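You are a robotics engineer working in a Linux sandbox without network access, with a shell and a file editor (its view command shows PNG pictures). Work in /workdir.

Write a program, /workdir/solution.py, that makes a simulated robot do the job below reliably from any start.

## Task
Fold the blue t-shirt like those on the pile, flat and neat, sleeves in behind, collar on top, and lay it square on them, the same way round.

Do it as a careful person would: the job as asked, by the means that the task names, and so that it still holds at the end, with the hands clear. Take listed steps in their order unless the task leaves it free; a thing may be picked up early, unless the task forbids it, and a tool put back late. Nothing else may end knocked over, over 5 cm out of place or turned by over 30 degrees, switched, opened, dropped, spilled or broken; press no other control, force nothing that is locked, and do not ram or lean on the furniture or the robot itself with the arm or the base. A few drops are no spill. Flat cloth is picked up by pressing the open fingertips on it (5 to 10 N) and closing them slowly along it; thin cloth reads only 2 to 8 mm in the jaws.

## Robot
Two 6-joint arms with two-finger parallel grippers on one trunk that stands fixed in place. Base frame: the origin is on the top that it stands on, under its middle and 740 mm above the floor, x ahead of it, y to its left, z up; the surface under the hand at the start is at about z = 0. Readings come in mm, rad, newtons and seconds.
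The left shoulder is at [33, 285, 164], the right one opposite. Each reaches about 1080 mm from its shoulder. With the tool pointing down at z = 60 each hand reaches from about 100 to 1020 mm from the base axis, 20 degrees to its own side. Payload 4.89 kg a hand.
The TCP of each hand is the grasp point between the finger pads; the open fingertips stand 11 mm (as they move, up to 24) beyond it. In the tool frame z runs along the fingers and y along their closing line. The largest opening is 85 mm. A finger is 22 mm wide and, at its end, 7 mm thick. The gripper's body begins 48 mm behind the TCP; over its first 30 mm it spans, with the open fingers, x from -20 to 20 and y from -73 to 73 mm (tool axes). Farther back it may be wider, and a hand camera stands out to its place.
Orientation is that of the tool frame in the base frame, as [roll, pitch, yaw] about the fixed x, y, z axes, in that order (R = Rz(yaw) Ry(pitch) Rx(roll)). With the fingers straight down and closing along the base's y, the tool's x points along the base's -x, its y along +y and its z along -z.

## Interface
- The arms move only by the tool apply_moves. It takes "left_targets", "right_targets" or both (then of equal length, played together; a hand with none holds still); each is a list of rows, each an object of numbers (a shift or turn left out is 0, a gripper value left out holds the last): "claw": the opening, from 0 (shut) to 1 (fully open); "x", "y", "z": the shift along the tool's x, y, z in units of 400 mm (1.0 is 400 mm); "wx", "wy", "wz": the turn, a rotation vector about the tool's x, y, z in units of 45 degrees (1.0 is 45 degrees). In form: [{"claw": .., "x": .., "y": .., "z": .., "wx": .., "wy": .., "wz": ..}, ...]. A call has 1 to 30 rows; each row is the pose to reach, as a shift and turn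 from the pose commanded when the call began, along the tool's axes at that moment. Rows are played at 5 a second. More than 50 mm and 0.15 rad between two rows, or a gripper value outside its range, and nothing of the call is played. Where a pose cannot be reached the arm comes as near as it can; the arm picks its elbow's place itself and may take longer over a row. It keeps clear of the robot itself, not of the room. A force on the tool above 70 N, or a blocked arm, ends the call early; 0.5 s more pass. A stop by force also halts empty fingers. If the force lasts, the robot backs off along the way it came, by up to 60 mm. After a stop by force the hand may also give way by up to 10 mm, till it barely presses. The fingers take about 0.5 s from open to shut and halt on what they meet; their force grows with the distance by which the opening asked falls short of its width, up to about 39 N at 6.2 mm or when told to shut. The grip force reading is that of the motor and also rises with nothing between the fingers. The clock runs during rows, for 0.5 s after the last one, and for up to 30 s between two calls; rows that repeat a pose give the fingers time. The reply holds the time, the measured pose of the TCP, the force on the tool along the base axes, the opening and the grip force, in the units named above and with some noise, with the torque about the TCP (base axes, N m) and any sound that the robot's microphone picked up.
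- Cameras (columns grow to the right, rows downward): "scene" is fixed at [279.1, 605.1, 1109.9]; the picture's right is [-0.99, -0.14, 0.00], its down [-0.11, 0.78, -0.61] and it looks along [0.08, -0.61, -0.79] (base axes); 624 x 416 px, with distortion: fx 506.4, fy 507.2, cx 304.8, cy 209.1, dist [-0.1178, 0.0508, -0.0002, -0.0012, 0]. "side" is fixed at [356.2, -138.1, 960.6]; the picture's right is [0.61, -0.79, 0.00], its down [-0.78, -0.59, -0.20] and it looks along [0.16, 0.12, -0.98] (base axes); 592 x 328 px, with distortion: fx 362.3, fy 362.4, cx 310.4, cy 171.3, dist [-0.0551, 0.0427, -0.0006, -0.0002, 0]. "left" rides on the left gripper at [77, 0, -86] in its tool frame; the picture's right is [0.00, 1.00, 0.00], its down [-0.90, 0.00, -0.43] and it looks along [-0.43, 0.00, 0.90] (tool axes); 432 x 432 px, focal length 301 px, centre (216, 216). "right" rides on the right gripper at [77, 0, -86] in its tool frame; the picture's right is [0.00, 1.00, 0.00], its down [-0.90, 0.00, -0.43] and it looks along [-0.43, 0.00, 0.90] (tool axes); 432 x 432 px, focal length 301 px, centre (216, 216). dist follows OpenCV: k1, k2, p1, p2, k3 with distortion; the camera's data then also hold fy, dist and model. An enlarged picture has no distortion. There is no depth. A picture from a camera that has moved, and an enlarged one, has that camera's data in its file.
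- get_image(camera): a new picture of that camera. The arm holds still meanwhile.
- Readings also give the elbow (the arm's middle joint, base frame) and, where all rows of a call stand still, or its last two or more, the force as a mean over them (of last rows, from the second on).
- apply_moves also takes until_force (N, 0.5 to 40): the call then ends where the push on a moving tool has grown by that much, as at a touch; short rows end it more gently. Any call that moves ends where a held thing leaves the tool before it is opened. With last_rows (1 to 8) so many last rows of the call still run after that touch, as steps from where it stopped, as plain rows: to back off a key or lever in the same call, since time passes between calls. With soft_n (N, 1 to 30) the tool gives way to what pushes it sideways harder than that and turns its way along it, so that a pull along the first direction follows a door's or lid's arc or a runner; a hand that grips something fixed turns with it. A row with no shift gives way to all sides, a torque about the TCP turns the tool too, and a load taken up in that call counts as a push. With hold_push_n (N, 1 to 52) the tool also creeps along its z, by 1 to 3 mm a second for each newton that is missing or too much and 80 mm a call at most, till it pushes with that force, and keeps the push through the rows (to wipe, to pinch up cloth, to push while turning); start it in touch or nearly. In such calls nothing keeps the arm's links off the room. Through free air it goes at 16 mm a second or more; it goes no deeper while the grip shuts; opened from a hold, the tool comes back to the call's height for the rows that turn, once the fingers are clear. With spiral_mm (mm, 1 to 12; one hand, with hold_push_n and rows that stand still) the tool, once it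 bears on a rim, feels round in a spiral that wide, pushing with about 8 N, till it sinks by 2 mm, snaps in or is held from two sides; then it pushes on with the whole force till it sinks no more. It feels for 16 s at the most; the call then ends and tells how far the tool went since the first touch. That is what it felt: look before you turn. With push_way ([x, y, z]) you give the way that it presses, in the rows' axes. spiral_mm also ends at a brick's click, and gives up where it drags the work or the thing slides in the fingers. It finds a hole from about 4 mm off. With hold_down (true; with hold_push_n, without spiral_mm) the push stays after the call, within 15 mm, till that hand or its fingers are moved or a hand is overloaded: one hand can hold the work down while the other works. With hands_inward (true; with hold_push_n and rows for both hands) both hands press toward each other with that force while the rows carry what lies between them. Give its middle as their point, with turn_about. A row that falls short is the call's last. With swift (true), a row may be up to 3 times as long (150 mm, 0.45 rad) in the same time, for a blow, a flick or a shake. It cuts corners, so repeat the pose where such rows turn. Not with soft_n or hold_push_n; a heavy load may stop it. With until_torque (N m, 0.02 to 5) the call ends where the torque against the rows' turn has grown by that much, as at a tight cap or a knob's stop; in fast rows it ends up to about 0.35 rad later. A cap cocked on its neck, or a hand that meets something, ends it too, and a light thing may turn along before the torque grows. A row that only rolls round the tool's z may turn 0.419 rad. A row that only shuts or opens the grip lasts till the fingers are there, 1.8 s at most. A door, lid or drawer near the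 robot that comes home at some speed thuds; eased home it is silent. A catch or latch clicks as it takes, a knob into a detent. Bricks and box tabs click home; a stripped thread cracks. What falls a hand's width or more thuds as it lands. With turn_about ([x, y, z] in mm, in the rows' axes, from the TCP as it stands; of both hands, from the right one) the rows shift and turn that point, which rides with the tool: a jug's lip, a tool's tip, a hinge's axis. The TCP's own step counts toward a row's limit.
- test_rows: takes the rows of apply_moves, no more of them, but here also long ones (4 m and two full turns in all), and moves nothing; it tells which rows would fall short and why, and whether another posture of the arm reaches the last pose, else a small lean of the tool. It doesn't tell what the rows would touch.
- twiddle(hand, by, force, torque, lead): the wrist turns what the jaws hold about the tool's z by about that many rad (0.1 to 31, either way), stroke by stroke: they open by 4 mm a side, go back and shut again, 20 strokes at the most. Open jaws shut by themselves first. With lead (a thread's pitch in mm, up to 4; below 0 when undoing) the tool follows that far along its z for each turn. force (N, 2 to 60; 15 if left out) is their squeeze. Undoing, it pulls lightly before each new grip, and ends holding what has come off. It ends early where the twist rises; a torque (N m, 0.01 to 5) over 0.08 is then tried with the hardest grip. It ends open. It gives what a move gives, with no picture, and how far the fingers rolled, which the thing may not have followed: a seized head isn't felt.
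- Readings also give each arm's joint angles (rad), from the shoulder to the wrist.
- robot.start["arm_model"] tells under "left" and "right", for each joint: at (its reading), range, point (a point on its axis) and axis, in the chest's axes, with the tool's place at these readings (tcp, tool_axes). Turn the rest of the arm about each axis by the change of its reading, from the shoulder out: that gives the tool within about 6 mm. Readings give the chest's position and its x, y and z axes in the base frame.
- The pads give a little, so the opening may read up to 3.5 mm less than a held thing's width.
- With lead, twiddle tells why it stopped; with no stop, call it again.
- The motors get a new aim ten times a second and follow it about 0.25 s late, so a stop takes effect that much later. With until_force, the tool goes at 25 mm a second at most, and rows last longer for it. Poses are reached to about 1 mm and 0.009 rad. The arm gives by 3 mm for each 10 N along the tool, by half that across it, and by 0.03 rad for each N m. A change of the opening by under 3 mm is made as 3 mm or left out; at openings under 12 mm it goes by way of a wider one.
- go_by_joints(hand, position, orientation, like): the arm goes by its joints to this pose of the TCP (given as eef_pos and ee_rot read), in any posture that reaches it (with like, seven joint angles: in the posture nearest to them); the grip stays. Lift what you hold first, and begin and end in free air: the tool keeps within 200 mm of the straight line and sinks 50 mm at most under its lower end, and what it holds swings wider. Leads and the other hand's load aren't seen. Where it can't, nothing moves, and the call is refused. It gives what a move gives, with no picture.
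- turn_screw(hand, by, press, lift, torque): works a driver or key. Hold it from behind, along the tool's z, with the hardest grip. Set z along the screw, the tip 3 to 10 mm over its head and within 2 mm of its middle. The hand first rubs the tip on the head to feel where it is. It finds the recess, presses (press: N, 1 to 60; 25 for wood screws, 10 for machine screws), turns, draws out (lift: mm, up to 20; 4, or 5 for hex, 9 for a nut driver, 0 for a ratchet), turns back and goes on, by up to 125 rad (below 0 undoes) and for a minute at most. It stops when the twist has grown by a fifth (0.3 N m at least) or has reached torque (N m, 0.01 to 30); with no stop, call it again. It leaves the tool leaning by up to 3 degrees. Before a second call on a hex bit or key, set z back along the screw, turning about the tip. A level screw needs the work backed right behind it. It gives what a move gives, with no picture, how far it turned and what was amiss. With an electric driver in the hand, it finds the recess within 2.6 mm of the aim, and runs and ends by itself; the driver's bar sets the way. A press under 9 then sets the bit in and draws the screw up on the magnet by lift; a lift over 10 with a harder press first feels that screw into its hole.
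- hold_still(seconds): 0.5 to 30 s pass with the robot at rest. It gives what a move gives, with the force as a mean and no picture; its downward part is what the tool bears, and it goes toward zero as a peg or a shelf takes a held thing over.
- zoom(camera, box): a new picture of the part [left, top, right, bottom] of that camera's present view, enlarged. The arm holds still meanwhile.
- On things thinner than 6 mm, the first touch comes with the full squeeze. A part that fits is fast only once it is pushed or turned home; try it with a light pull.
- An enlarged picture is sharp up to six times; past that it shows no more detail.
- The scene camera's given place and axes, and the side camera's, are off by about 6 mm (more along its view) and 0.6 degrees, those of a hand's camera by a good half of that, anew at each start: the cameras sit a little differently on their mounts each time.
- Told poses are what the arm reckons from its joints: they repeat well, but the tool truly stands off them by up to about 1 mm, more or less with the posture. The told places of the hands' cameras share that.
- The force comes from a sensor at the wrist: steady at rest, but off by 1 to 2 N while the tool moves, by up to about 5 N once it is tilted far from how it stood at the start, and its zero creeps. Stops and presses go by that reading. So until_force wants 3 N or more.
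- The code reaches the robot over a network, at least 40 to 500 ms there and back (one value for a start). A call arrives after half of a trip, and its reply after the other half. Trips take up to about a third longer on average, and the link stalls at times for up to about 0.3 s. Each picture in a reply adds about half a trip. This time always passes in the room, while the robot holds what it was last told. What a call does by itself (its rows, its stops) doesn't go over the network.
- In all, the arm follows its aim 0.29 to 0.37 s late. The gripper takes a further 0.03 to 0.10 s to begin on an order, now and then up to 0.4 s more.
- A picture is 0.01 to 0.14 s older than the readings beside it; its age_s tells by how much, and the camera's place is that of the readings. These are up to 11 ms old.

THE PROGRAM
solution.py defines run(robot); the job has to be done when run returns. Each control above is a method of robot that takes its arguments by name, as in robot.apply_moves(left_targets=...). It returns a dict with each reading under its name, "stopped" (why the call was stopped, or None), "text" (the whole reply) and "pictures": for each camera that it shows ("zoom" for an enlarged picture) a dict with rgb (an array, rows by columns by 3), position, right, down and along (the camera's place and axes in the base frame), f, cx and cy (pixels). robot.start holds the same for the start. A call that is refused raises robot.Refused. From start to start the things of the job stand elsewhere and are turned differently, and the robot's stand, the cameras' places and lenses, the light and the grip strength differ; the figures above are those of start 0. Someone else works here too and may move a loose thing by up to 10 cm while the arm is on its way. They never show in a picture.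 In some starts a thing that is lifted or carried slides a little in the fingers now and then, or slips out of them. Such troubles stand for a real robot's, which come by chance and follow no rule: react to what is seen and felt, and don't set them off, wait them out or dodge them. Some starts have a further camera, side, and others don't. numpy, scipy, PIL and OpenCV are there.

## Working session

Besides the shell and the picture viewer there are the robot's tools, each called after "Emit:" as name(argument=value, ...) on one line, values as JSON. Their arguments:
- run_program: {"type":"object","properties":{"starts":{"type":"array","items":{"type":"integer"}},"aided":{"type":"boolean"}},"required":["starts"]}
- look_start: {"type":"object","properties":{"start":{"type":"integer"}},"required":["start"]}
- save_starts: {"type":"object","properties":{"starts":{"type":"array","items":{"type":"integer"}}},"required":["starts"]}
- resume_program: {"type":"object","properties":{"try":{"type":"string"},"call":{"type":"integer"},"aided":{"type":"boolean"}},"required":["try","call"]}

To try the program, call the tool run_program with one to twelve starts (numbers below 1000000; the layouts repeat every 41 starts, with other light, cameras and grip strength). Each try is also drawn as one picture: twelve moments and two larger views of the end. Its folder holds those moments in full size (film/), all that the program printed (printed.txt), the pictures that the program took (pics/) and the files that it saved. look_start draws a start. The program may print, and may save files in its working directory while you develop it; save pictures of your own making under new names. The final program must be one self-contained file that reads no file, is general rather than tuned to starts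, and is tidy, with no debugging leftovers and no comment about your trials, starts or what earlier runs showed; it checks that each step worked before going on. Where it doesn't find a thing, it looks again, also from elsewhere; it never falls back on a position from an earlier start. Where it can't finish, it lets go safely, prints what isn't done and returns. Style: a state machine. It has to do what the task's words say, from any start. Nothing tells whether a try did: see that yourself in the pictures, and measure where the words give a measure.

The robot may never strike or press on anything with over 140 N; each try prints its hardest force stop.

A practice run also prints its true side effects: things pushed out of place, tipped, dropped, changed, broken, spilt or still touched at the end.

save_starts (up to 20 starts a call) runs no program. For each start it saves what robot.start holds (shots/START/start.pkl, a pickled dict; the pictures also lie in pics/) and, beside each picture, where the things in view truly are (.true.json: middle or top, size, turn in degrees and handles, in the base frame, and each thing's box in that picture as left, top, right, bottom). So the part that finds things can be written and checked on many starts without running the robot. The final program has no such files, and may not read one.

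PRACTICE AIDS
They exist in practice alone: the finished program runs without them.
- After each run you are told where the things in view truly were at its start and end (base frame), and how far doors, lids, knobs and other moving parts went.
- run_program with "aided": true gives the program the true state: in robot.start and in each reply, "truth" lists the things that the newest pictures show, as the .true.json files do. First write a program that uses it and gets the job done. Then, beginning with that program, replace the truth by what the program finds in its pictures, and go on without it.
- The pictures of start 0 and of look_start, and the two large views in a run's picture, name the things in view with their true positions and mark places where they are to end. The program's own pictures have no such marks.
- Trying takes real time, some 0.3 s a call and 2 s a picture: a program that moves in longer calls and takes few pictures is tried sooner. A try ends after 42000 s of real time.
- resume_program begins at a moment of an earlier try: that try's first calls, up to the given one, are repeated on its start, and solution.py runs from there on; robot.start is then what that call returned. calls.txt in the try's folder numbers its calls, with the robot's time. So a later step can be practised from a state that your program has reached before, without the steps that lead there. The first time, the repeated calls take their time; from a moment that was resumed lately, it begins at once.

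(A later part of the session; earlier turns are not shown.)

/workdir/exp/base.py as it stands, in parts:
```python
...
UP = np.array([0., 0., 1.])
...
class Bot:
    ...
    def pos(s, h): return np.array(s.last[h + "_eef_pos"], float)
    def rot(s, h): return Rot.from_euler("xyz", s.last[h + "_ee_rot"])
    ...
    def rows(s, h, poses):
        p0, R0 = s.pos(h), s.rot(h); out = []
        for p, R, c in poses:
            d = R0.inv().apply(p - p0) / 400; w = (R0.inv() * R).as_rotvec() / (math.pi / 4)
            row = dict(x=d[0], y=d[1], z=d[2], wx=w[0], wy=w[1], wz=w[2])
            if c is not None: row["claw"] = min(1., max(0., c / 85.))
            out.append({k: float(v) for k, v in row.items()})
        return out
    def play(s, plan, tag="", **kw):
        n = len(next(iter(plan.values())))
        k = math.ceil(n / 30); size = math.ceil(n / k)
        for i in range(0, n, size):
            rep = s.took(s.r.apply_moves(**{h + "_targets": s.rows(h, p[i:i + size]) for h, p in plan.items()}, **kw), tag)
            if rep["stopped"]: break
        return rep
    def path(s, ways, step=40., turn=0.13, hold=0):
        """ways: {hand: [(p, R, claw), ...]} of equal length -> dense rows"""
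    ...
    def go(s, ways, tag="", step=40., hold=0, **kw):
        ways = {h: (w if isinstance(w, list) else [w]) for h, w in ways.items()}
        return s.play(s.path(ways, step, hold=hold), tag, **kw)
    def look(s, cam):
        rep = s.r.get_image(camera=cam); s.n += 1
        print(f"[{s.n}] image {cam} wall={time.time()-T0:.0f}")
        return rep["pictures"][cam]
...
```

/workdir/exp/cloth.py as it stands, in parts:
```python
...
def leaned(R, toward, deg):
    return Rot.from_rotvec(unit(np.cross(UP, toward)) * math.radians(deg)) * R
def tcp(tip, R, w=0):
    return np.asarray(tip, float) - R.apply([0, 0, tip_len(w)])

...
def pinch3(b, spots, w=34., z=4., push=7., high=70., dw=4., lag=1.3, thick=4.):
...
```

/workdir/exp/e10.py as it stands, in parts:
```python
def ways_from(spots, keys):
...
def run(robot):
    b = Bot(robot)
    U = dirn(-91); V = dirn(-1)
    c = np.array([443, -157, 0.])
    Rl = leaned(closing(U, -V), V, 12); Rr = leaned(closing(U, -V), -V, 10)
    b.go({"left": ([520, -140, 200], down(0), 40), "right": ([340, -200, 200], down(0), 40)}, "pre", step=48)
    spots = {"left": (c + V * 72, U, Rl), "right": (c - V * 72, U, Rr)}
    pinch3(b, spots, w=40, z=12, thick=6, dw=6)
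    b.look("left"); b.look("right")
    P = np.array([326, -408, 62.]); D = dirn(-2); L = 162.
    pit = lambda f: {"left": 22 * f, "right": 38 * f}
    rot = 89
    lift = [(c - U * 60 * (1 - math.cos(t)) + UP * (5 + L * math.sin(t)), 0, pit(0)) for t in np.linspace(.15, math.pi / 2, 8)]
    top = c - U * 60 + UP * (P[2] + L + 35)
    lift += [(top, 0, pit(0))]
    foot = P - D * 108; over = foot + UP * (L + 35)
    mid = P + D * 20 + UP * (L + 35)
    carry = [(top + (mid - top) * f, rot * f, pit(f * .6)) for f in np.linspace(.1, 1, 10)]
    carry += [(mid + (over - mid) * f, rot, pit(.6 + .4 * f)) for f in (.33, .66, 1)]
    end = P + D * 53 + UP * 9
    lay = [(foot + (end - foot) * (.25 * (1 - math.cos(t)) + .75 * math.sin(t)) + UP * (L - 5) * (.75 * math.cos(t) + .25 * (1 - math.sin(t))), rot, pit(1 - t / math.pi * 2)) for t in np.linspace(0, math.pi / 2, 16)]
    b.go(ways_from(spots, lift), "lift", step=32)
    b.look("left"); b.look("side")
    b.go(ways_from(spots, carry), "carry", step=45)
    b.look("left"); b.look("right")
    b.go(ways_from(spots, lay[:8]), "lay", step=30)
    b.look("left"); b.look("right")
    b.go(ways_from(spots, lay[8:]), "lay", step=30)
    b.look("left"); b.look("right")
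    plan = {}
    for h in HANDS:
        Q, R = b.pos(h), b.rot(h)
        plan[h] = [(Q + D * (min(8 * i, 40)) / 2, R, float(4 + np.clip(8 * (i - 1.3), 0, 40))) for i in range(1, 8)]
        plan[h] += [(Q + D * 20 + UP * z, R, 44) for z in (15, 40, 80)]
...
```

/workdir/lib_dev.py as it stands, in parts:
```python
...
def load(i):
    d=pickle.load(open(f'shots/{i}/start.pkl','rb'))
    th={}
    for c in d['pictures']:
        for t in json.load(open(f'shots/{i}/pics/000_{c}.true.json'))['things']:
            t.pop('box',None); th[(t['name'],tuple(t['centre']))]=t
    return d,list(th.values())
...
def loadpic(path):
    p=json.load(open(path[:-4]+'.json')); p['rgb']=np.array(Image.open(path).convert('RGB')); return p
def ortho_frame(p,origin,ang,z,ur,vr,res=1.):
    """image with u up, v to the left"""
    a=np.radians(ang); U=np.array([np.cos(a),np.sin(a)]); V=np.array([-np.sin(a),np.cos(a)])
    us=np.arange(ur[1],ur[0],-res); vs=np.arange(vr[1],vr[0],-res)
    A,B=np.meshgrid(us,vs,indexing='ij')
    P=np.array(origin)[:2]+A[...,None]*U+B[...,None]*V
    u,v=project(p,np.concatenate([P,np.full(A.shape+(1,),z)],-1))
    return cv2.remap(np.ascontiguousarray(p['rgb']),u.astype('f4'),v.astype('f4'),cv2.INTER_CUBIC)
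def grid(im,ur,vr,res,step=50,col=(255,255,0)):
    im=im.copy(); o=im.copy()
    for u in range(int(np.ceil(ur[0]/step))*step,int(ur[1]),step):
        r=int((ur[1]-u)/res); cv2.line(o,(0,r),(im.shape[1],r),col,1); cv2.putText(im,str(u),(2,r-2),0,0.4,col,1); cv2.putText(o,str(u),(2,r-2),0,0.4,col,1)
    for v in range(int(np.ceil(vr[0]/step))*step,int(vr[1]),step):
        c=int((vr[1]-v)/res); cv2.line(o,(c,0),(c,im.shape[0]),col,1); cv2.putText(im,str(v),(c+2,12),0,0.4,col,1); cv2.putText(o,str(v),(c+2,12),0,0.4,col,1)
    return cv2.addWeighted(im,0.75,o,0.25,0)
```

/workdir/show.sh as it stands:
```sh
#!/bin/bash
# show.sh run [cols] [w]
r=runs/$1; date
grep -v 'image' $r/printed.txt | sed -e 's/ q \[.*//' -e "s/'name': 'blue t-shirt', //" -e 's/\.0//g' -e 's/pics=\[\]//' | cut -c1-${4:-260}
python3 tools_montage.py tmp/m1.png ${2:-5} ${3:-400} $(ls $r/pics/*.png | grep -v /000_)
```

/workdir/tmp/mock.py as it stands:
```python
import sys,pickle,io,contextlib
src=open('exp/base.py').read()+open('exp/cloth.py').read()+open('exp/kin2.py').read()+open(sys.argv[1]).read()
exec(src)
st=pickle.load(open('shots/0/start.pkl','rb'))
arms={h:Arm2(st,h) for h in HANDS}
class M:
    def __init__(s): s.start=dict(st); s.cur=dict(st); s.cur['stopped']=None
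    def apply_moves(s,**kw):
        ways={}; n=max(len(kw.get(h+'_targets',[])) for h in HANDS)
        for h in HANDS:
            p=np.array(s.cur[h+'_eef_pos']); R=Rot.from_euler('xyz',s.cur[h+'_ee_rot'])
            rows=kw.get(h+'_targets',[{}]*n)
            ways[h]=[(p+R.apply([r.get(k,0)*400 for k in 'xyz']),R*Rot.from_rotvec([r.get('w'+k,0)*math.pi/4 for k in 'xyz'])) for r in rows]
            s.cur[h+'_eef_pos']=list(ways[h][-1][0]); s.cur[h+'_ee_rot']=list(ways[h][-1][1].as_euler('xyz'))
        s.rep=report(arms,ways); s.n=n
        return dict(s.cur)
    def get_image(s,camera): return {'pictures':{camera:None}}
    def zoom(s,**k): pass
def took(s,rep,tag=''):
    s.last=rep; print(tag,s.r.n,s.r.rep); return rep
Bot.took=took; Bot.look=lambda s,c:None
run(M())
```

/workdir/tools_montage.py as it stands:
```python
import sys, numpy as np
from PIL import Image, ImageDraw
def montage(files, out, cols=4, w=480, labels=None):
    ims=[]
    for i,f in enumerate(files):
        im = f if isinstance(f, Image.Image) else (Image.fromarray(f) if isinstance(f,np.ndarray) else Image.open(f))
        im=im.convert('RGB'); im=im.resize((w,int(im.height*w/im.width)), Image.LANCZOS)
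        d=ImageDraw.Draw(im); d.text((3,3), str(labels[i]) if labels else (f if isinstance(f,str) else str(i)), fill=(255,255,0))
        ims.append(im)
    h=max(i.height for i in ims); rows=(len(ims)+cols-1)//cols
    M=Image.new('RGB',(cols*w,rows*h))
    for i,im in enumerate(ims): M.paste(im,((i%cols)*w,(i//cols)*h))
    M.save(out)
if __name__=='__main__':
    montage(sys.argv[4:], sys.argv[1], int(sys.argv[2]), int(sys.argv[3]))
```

View /workdir/tmp/m2.png

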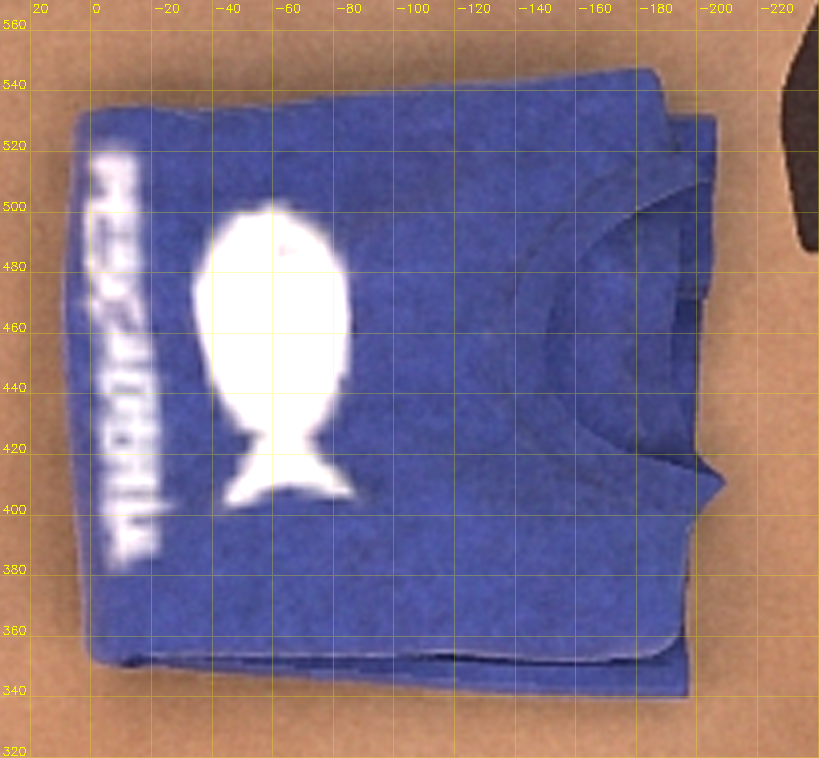

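```bash
cd /workdir && cat >> exp/cloth.py <<'EOF'

def jaw_pose(inner, o, R0, w, lean):
    R = leaned(R0, o, lean); y = R.apply([0, 1, 0]); y = y if y @ o > 0 else -y
    return tcp(inner + y * w / 2, R, w), R
def pinch4(b, spots, w=46., z=12., push=7., high=70., dw=6., lag=1.3, thick=7., drop=6., most=14.):
    ang = lambda c: min(math.degrees(math.asin(min(drop / (c + 7), 1))), most)
    b.go({h: (*jaw_pose(p + UP * high, o, R, w, ang(w)), w) for h, (p, o, R) in spots.items()}, "over", step=48)
    b.go({h: (*jaw_pose(p + UP * z, o, R, w, ang(w)), w) for h, (p, o, R) in spots.items()}, "down", step=20)
    b.play({h: [(b.pos(h), b.rot(h), w)] * 3 for h in spots}, "press", hold_push_n=push)
    print("torque", [b.last[h + "_ft_torque"] for h in spots])
    plan = {}
    n = math.ceil((w - thick) / dw)
    for h, (p, o, R) in spots.items():
        d = b.pos(h) - jaw_pose(p, o, R, w, ang(w))[0]; rows = []
        for i in range(1, n + 2):
            c = max(w - dw * i, thick - (i - n)); P, Ri = jaw_pose(p + d, o, R, c, ang(c))
            rows.append((P, Ri, float(np.clip(w - dw * (i - lag), 0, w)) if i <= n else 0.))
        plan[h] = rows
    b.play(plan, "pinch", hold_push_n=push)
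    print("torque", [b.last[h + "_ft_torque"] for h in spots])
    return ang(thick)
def shirt_truth(b):
    tr = b.last["truth"]; tr = tr["things"] if isinstance(tr, dict) and "things" in tr else tr
    return [t for t in tr if t.get("name") == "blue t-shirt"][0]
EOF
python3 - <<'EOF'
s=open('/workdir/exp/e10.py').read()
s=s.replace('''    c = np.array([443, -157, 0.])
''','''    c = np.array([439, -159, 0.])
''').replace('''    spots = {"left": (c + V * 72, U, Rl), "right": (c - V * 72, U, Rr)}
    pinch3(b, spots, w=40, z=12, thick=6, dw=6)
''','''    spots = {"left": (np.array([519, -163, 0.]), U, Rl), "right": (np.array([359, -155, 0.]), U, Rr)}
    p0 = pinch4(b, spots)
''').replace('''pit = lambda f: {"left": 22 * f, "right": 38 * f}''','''pit = lambda f: {"left": 14 + 10 * f, "right": 14 + 24 * f}''').replace('''    b.go(ways_from(spots, lift), "lift", step=32)
    b.look("left"); b.look("side")
''','''    b.go(ways_from(spots, lift[:2]), "test", step=32)
    b.look("left"); b.look("right")
    b.go(ways_from(spots, lift[2:]), "lift", step=32)
    b.look("left"); b.look("right")
    if hasattr(robot, "zoom") and "truth" in b.last and min(k[2] for k in shirt_truth(b)["own_corners"][:2]) < 180: return
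''').replace("rot = 89","rot = 86").replace('b.go(ways_from(spots, lay[:8]), "lay", step=30)','b.go(ways_from(spots, lay[:9]), "lay", step=30)').replace("lay[8:]","lay[9:]")
open('/workdir/exp/e11.py','w').write(s)
EOF
sed -i "s/s.cur=dict(st); /s.cur=dict(st); s.cur.pop('truth',0); /" tmp/mock.py; python3 tmp/mock.py exp/e11.py && cat exp/base.py exp/cloth.py exp/e11.py > solution.py
```

```text
pre 7 {'pair': (41, 5, 'cam', 'knuckle')}
over 3 {'pair': (45, 0, 'cam', 'w3')}
down 3 {}
press 3 {}
torque [[0.0, 0.0, 0.0], [0.0, 0.0, 0.0]]
pinch 8 {}
torque [[0.0, 0.0, 0.0], [0.0, 0.0, 0.0]]
test 2 {}
lift 9 {'lfar': (36, 8)}
carry 23 {'lfar': (16, 7), 'pair': (40, 22, 'finger', 'upper')}
lay 10 {'pair': (17, 1, 'finger', 'shoulder')}
lay 7 {}
unpinch 10 {}
view 6 {}
view 12 {}
```

Emit:
resume_program(try="runs/015_start0", call=39, aided=true)

```text
start 0: the program ran to its end; ended at 116 s after 30 calls; force stops 0; side effects: none; picture: runs/017_start0/film.png
truly, at the start (base frame, mm): blue t-shirt middle [446.0, 24.0, 2.0], its own corners (two of the hem, then the upper outer ends) [[603.0, -214.0, 2.0], [270.0, -200.0, 2.0], [199.0, 149.0, 3.0], [703.0, 128.0, 3.0]], the middle of its top edge [455.0, 227.0, 2.0], 100% lying open; folded blue t-shirt middle [324.0, -409.0, 52.0], turned -92.0 degrees; folded blue t-shirt middle [330.0, -404.0, 31.0], turned -90.0 degrees
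truly, at the end (base frame, mm): blue t-shirt middle [306.0, -406.0, 77.0], its own corners (two of the hem, then the upper outer ends) [[411.0, -369.0, 73.0], [402.0, -469.0, 78.0], [321.0, -453.0, 71.0], [301.0, -402.0, 70.0]], the middle of its top edge [406.0, -386.0, 81.0], 27% lying open; folded blue t-shirt middle [324.0, -409.0, 52.0], turned -92.0 degrees; folded blue t-shirt middle [330.0, -404.0, 31.0], turned -90.0 degrees; folded blue t-shirt middle [324.0, -412.0, 10.0], turned -93.0 degrees
5.1, -495.3, 94.5] F [0.0, 1.2, 2.7] open 5.9 23.1 q [-0.67, -0.108, 0.0, 2.309, 1.897, 1.56, -2.135]
     truth {'name': 'blue t-shirt', 'centre': [306.0, -406.0, 77.0], 'corners': [[397.0, -310.0, 79.0], [227.0, -311.0, 71.0], [207.0, -490.0, 76.0], [369.0, -510.0, 76.0]], 'top_z': 112.0, 'own_corners': [[407.0, -363.0, 74.0], [386.0, -476.0, 81.0], [321.0, -453.0, 70.0], [301.0, -402.0, 71.0]], 'lies_open': 0.25, 'neck': [397.0, -382.0, 92.0]}
[21] image left wall=686
[22] image right wall=696
[23] unpinch t=108.8 wall=755 stop=None pics=[]
     left [413.5, -325.6, 173.4] F [1.0, -0.8, -1.3] open 44.4 0.0 q [0.871, 0.833, 0.0, 0.853, 1.66, 1.251, 2.375]
     right [394.7, -495.4, 173.6] F [0.0, -0.1, -0.2] open 45.1 0.1 q [-0.642, -0.176, 0.0, 2.135, 1.662, 1.545, -2.103]
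     truth {'name': 'blue t-shirt', 'centre': [306.0, -406.0, 77.0], 'corners': [[405.0, -314.0, 78.0], [226.0, -310.0, 69.0], [207.0, -489.0, 75.0], [389.0, -507.0, 69.0]], 'top_z': 100.0, 'own_corners': [[411.0, -369.0, 73.0], [402.0, -469.0, 78.0], [321.0, -453.0, 71.0], [301.0, -402.0, 70.0]], 'lies_open': 0.27, 'neck': [406.0, -386.0, 81.0]}
[24] image left wall=755
[25] image right wall=756
[26] view t=111.7 wall=757 stop=None pics=[]
     left [412.3, -75.4, 233.0] F [1.3, -1.1, -0.9] open 85.0 0.1 q [0.606, 0.281, 0.0, 1.545, 1.717, 1.267, 2.101]
     right [394.7, -495.4, 173.6] F [0.1, -0.1, -0.2] open 45.1 0.0 q [-0.642, -0.175, 0.0, 2.133, 1.658, 1.545, -2.103]
     truth {'name': 'blue t-shirt', 'centre': [306.0, -406.0, 77.0], 'corners': [[405.0, -314.0, 78.0], [226.0, -310.0, 69.0], [207.0, -489.0, 75.0], [389.0, -507.0, 69.0]], 'top_z': 100.0, 'own_corners': [[411.0, -369.0, 73.0], [402.0, -469.0, 78.0], [321.0, -453.0, 71.0], [301.0, -402.0, 70.0]], 'lies_open': 0.27, 'neck': [406.0, -386.0, 81.0]}
[27] view t=115.0 wall=760 stop=None pics=[]
     left [325.9, -147.2, 110.1] F [1.5, -0.3, -1.7] open 85.0 0.1 q [0.586, 0.719, 0.0, 2.225, 3.981, 0.661, 2.702]
     right [385.4, -409.8, 262.1] F [0.4, 0.0, -0.1] open 85.0 0.0 q [-0.291, -0.171, 0.0, 1.897, 1.307, 1.698, -0.267]
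     truth {'name': 'blue t-shirt', 'centre': [306.0, -406.0, 77.0], 'corners': [[405.0, -314.0, 78.0], [226.0, -310.0, 69.0], [207.0, -489.0, 75.0], [389.0, -507.0, 69.0]], 'top_z': 100.0, 'own_corners': [[411.0, -369.0, 73.0], [402.0, -469.0, 78.0], [321.0, -453.0, 71.0], [301.0, -402.0, 70.0]], 'lies_open': 0.27, 'neck': [406.0, -386.0, 81.0]}
[28] image right wall=761
[29] image left wall=761
```

```bash
cd /workdir && ./show.sh 017_start0 5 390 | head -60; grep torque runs/017_start0/printed.txt
```

```text
[1] pre t=74.6 wall=2 stop=None 
     left [518.9, -140.6, 200.7] F [-0.1, -0.6, 0.4] open 39.9 0.2
     right [339.9, -199.7, 199.9] F [0.4, -0.2, 0.5] open 39.9 0
     truth {'centre': [440, -95, 14], 'corners': [[533, -210, 2], [530, 2, 11], [352, -4, 12], [339, -200, 13]], 'top_z': 40, 'own_corners': [[475, -206, 17], [382, -195, 17], [383, -114, 10], [467, -105, 6]], 'lies_open': 0.28, 'neck': [461, -195, 13]}
[2] over t=76.1 wall=3 stop=None 
     left [524, -187.9, 87.9] F [0.6, -0.7, -0.1] open 45.8 0.1
     right [355, -180.4, 88.8] F [-0.9, 0.1, 0.3] open 45.8 0
     truth {'centre': [440, -95, 14], 'corners': [[533, -210, 2], [530, 2, 11], [352, -4, 12], [339, -200, 13]], 'top_z': 40, 'own_corners': [[475, -206, 17], [382, -195, 17], [383, -114, 10], [467, -105, 6]], 'lies_open': 0.28, 'neck': [461, -195, 13]}
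[3] down t=77.6 wall=13 stop=None 
     left [523.4, -188, 29.7] F [-0.4, -0.6, 1.7] open 45.8 0
     right [355.3, -180.4, 30] F [-0.2, -0.2, 1.4] open 45.8 0
     truth {'centre': [440, -96, 13], 'corners': [[535, -209, 1], [530, 2, 11], [352, -4, 12], [338, -200, 10]], 'top_z': 40, 'own_corners': [[476, -207, 17], [381, -194, 17], [383, -114, 9], [467, -105, 6]], 'lies_open': 0.28, 'neck': [460, -195, 13]}
[4] press t=79.2 wall=41 stop=None 
     left [522.7, -188.6, 28.7] F [0.3, -0.8, 5.7] open 46.5 0.8
     right [355.7, -180.3, 27.7] F [0.1, -0.9, 3.5] open 45.8 0.9
     truth {'centre': [440, -96, 13], 'corners': [[535, -209, 1], [530, 2, 12], [352, -4, 13], [337, -199, 10]], 'top_z': 40, 'own_corners': [[476, -207, 17], [381, -194, 17], [383, -114, 9], [467, -105, 6]], 'lies_open': 0.28, 'neck': [460, -196, 13]}
torque [[0.13, -06, -02], [0.12, -01, -01]]
[5] pinch t=86.5 wall=226 stop=None 
     left [523.3, -171.8, 31.2] F [-1.3, -2.5, 7] open 5.9 21.4
     right [356.7, -162.9, 28.9] F [-0.4, -1.2, 6.8] open 7.3 26.6
     truth {'centre': [441, -94, 13], 'corners': [[538, -174, 19], [531, 0, 11], [352, -5, 13], [339, -160, 4]], 'top_z': 49, 'own_corners': [[495, -187, 22], [375, -172, 10], [384, -112, 10], [467, -105, 5]], 'lies_open': 0.25, 'neck': [466, -183, 29]}
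torque [[0.25, 02, -07], [07, -05, -03]]
[8] test t=89.2 wall=297 stop=None 
     left [523.5, -164.5, 79.9] F [-0.4, -0.9, -1.9] open 5.2 38.9
     right [354.3, -156.4, 81.2] F [-0.1, 0, -0.3] open 6.6 25.7
     truth {'centre': [439, -91, 28], 'corners': [[539, -166, 67], [528, 0, 10], [350, -5, 12], [338, -153, 64]], 'top_z': 101, 'own_corners': [[494, -179, 69], [373, -166, 62], [382, -113, 25], [464, -106, 12]], 'lies_open': 0.24, 'neck': [466, -174, 79]}
[11] lift t=92.9 wall=382 stop=None 
     left [524.8, -107.9, 282.2] F [-0.3, -0.9, -1.3] open 5.2 38.7
     right [355.6, -100.6, 281.8] F [-0.2, -0.2, 0] open 6.6 25.7
     truth {'centre': [438, -84, 187], 'corners': [[541, -110, 269], [523, -43, 120], [350, -41, 118], [343, -102, 251]], 'top_z': 302, 'own_corners': [[493, -122, 271], [375, -110, 263], [385, -89, 208], [462, -103, 188]], 'lies_open': 0.1, 'neck': [468, -118
[14] carry t=99.2 wall=526 stop=None 
     left [237.4, -319.9, 280.3] F [2.3, -2.1, -1.3] open 4.5 39.1
     right [223.7, -489.3, 278] F [1.2, 0.8, -0.2] open 6.3 24.4
     truth {'centre': [221, -406, 188], 'corners': [[269, -333, 138], [223, -302, 236], [170, -481, 126], [211, -504, 263]], 'top_z': 294, 'own_corners': [[247, -355, 263], [228, -468, 258], [215, -455, 205], [236, -386, 192]], 'lies_open': 09, 'neck': [243, -
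[17] lay t=101.2 wall=572 stop=None 
     left [238.4, -320.4, 266.9] F [4.5, -2.1, 1.1] open 4.9 38.8
     right [222.8, -488.8, 258] F [1.1, 1, 0.2] open 6.3 24.4
     truth {'centre': [223, -403, 172], 'corners': [[270, -325, 125], [226, -302, 225], [176, -477, 105], [210, -503, 243]], 'top_z': 272, 'own_corners': [[248, -356, 250], [227, -468, 239], [217, -451, 185], [242, -387, 175]], 'lies_open': 08, 'neck': [245, -
[20] lay t=105.1 wall=678 stop=None 
     left [392.3, -324.9, 94.8] F [-1.6, -1.3, 5.1] open 4.5 38.8
     right [375.1, -495.3, 94.5] F [0, 1.2, 2.7] open 5.9 23.1
     truth {'centre': [306, -406, 77], 'corners': [[397, -310, 79], [227, -311, 71], [207, -490, 76], [369, -510, 76]], 'top_z': 112, 'own_corners': [[407, -363, 74], [386, -476, 81], [321, -453, 70], [301, -402, 71]], 'lies_open': 0.25, 'neck': [397, -382, 92
[23] unpinch t=108.8 wall=755 stop=None 
     left [413.5, -325.6, 173.4] F [1, -0.8, -1.3] open 44.4 0
     right [394.7, -495.4, 173.6] F [0, -0.1, -0.2] open 45.1 0.1
     truth {'centre': [306, -406, 77], 'corners': [[405, -314, 78], [226, -310, 69], [207, -489, 75], [389, -507, 69]], 'top_z': 100, 'own_corners': [[411, -369, 73], [402, -469, 78], [321, -453, 71], [301, -402, 70]], 'lies_open': 0.27, 'neck': [406, -386, 81
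[26] view t=111.7 wall=757 stop=None 
     left [412.3, -75.4, 233] F [1.3, -1.1, -0.9] open 85 0.1
     right [394.7, -495.4, 173.6] F [0.1, -0.1, -0.2] open 45.1 0
     truth {'centre': [306, -406, 77], 'corners': [[405, -314, 78], [226, -310, 69], [207, -489, 75], [389, -507, 69]], 'top_z': 100, 'own_corners': [[411, -369, 73], [402, -469, 78], [321, -453, 71], [301, -402, 70]], 'lies_open': 0.27, 'neck': [406, -386, 81
[27] view t=115 wall=760 stop=None 
     left [325.9, -147.2, 110.1] F [1.5, -0.3, -1.7] open 85 0.1
     right [385.4, -409.8, 262.1] F [0.4, 0, -0.1] open 85 0
     truth {'centre': [306, -406, 77], 'corners': [[405, -314, 78], [226, -310, 69], [207, -489, 75], [389, -507, 69]], 'top_z': 100, 'own_corners': [[411, -369, 73], [402, -469, 78], [321, -453, 71], [301, -402, 70]], 'lies_open': 0.27, 'neck': [406, -386, 81
torque [[0.13, -0.06, -0.02], [0.12, -0.01, -0.01]]
torque [[0.25, 0.02, -0.07], [0.07, -0.05, -0.03]]
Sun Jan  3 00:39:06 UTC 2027
```

View /workdir/tmp/m1.png

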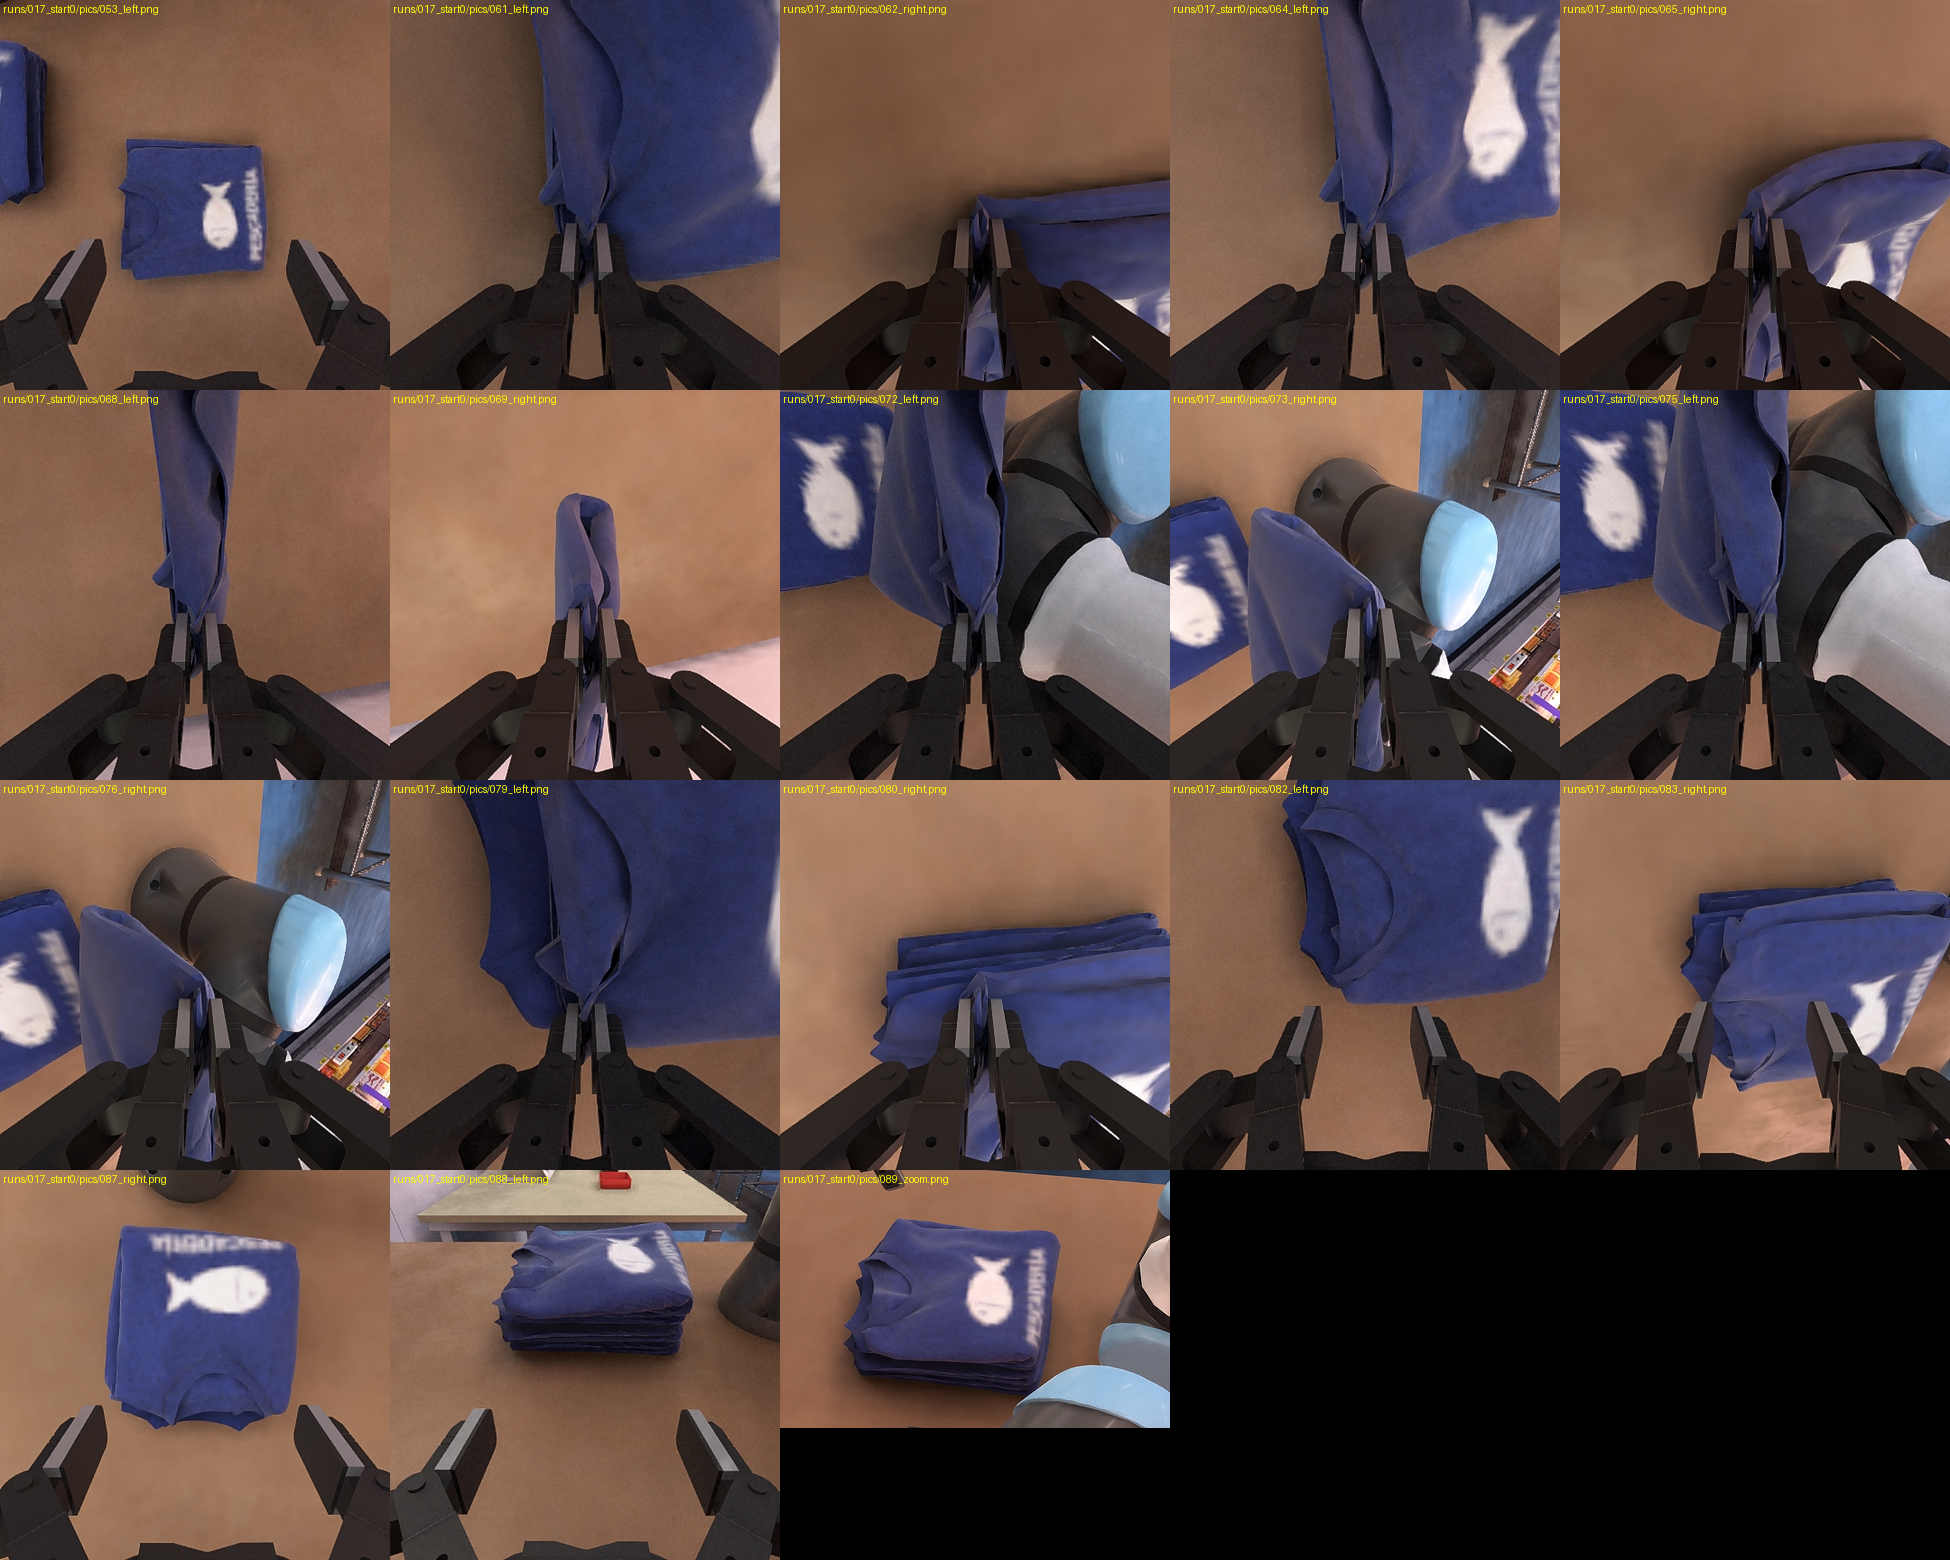

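```bash
cd /workdir && python3 - <<'EOF'
from lib_dev import *
p=loadpic('runs/017_start0/pics/087_right.png')
im=ortho_frame(p,(0,0),0,80,(180,470),(-540,-280),0.45)
im=np.clip(im.astype(float)*1.5,0,255).astype('u1')
Image.fromarray(grid(im,(180,470),(-540,-280),0.45,20)).save('tmp/a.png')
for n,f in (('b','088_left'),('c','089_zoom')):
    a=np.array(Image.open(f'runs/017_start0/pics/{f}.png').convert('RGB'))
    if n=='b': a=a[20:230,90:370]
    Image.fromarray(np.clip(a*1.4,0,255).astype('u1')).save(f'tmp/{n}.png')
EOF
python3 tools_montage.py tmp/m2.png 3 640 tmp/a.png tmp/b.png tmp/c.png; grep -A2 '^\[17\]' runs/017_start0/printed.txt | cut -c1-200
```

```text
[17] lay t=101.2 wall=572 stop=None pics=[]
     left [238.4, -320.4, 266.9] F [4.5, -2.1, 1.1] open 4.9 38.8 q [1.012, 0.625, 0.0, 0.991, 1.538, 1.114, 2.52]
     right [222.8, -488.8, 258.0] F [1.1, 1.0, 0.2] open 6.3 24.4 q [-0.803, -0.407, 0.0, 2.103, 1.059, 1.841, -2.14]
```

View /workdir/tmp/m2.png

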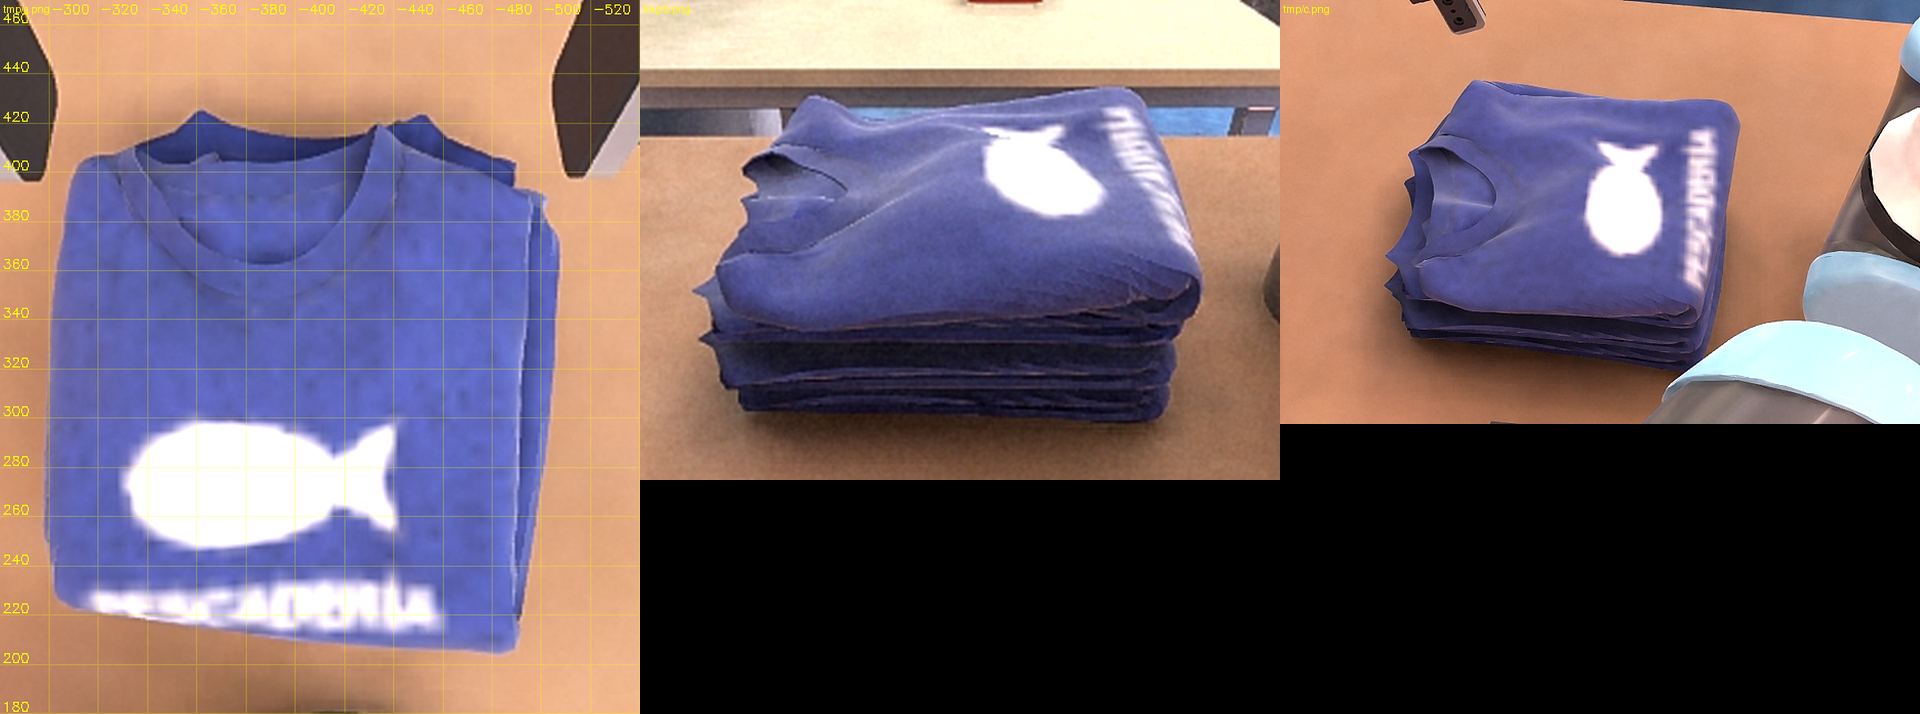

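```bash
cd /workdir && cat > tmp/col.py <<'EOF'
import sys; sys.path.insert(0,'.')
from lib_dev import *
import os
for i in sorted(map(int,os.listdir('shots')))[::3]:
    d,th=load(i); out=f'{i:4d}'
    for c,p in d['pictures'].items():
        if c=='side': continue
        a=cv2.GaussianBlur(p['rgb'],(0,0),1).astype(float)+4
        br=np.log(a[...,2]/a[...,0]); g=np.log(a[...,1]/np.sqrt(a[...,0]*a[...,2]))
        t=(br<-0.45)&(a[...,0]>60); s=(br>0.35)&(g<-0.2)
        f=lambda m:(f'{np.median(br[m]):5.2f},{np.median(g[m]):5.2f},{np.median(a[m].max(1)):4.0f}' if m.sum()>200 else ' '*16)
        fl=(br>0.35)&(g>-0.1)
        out+=f' |{c[:2]} T{f(t)} S{f(s)}'+(f' F{f(fl)}' if c=='scene' else '')
    print(out)
EOF
python3 tmp/col.py; python3 tools_montage.py tmp/m2.png 4 480 shots/{1,7,11,22,32,19,25,28}/pics/000_scene.png
```

```text
   0 |sc T-0.66,-0.05, 151 S 0.51,-0.27, 109 F 0.48,-0.04, 133 |ri T-0.61,-0.03, 128 S 0.61,-0.25, 104 |le T-0.61,-0.04, 138 S 0.62,-0.25, 114
   3 |sc T-0.58,-0.01, 178 S 0.55,-0.21, 148 F 0.43,-0.01, 165 |ri T-0.54,-0.01, 143 S 0.65,-0.23, 126 |le T-0.57, 0.01, 152 S 0.61,-0.21, 129
   6 |sc T-0.59,-0.02, 114 S 0.51,-0.22,  90 F 0.59, 0.00,  96 |ri T-0.56,-0.03, 106 S 0.64,-0.26,  85 |le T-0.72,-0.04, 131 S 0.48,-0.25,  90
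   9 |sc T-0.56,-0.02, 149 S 0.58,-0.21, 109 F 0.46,-0.00, 135 |ri T-0.69,-0.03, 160 S 0.49,-0.25, 117 |le T-0.64,-0.02, 126 S 0.60,-0.24,  99
  12 |sc T-0.62,-0.06, 150 S 0.51,-0.25, 106 F 0.41,-0.05, 121 |ri T-0.63,-0.03, 128 S 0.56,-0.24, 102 |le T-0.63,-0.05, 170 S 0.55,-0.26, 124
  15 |sc T-0.70,-0.03, 145 S 0.48,-0.25,  98 F 0.44,-0.01, 125 |ri T-0.64,-0.02, 137 S 0.67,-0.26,  89 |le T-0.62,-0.02, 123 S 0.60,-0.23,  97
  18 |sc T-0.63,-0.04, 121 S 0.43,-0.23,  91 F 0.40, 0.06, 140 |ri T-0.60,-0.02, 103 S 0.59,-0.24,  84 |le T-0.58,-0.03, 140 S 0.60,-0.24, 115
  21 |sc T-0.58,-0.02, 148 S 0.48,-0.21, 116 F 0.48, 0.04, 126 |ri T-0.64,-0.02, 138 S 0.55,-0.24, 109 |le T-0.67,-0.05, 144 S 0.53,-0.26, 108
  24 |sc T-0.63,-0.03, 134 S 0.56,-0.24,  96 F 0.41,-0.02,  67 |ri T-0.67,-0.04, 115 S 0.51,-0.25,  84 |le T-0.64,-0.04, 149 S 0.53,-0.24, 111
  27 |sc T-0.63,-0.02, 172 S 0.48,-0.23, 129 F 0.41, 0.05, 184 |ri T-0.61,-0.01, 158 S 0.57,-0.24, 121 |le T-0.57,-0.02, 162 S 0.64,-0.24, 136
  30 |sc T-0.67,-0.05, 122 S 0.41,-0.25,  94 F 0.47,-0.04, 112 |ri T-0.60,-0.04, 129 S 0.57,-0.25, 105 |le T-0.69,-0.05, 130 S 0.51,-0.26, 100
  33 |sc T-0.50,-0.01, 151 S 0.58,-0.22, 131 F 0.50, 0.06, 188 |ri T-0.65,-0.01, 165 S                 |le T-0.59,-0.02, 158 S 0.62,-0.24, 135
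  36 |sc T-0.61,-0.02, 121 S 0.48,-0.22,  92 F 0.45, 0.06, 132 |ri T-0.69,-0.02, 109 S 0.51,-0.24,  79 |le T-0.68,-0.03, 128 S 0.52,-0.24,  94
  39 |sc T-0.63,-0.05, 139 S 0.52,-0.24, 102 F 0.41, 0.03, 132 |ri T-0.66,-0.04, 125 S 0.52,-0.26,  89 |le T-0.69,-0.04, 119 S 0.53,-0.26,  86
  48 |sc T-0.68,-0.02, 134 S 0.42,-0.22, 103 F 0.47,-0.00, 121 |ri T-0.66,-0.03, 126 S 0.51,-0.24,  94 |le T-0.70,-0.03, 143 S 0.49,-0.24,  87
1000 |sc T-0.67,-0.05, 163 S 0.50,-0.27, 121 F 0.38,-0.06, 117 |ri T-0.62,-0.04, 166 S 0.56,-0.27, 130 |le T-0.63,-0.04, 164 S 0.56,-0.26, 136
1003 |sc T-0.64,-0.02, 110 S 0.59,-0.24,  82 F 0.41, 0.06, 146 |ri T-0.64,-0.01, 134 S 0.55,-0.22, 103 |le T-0.57,-0.01, 138 S 0.62,-0.22, 106
```

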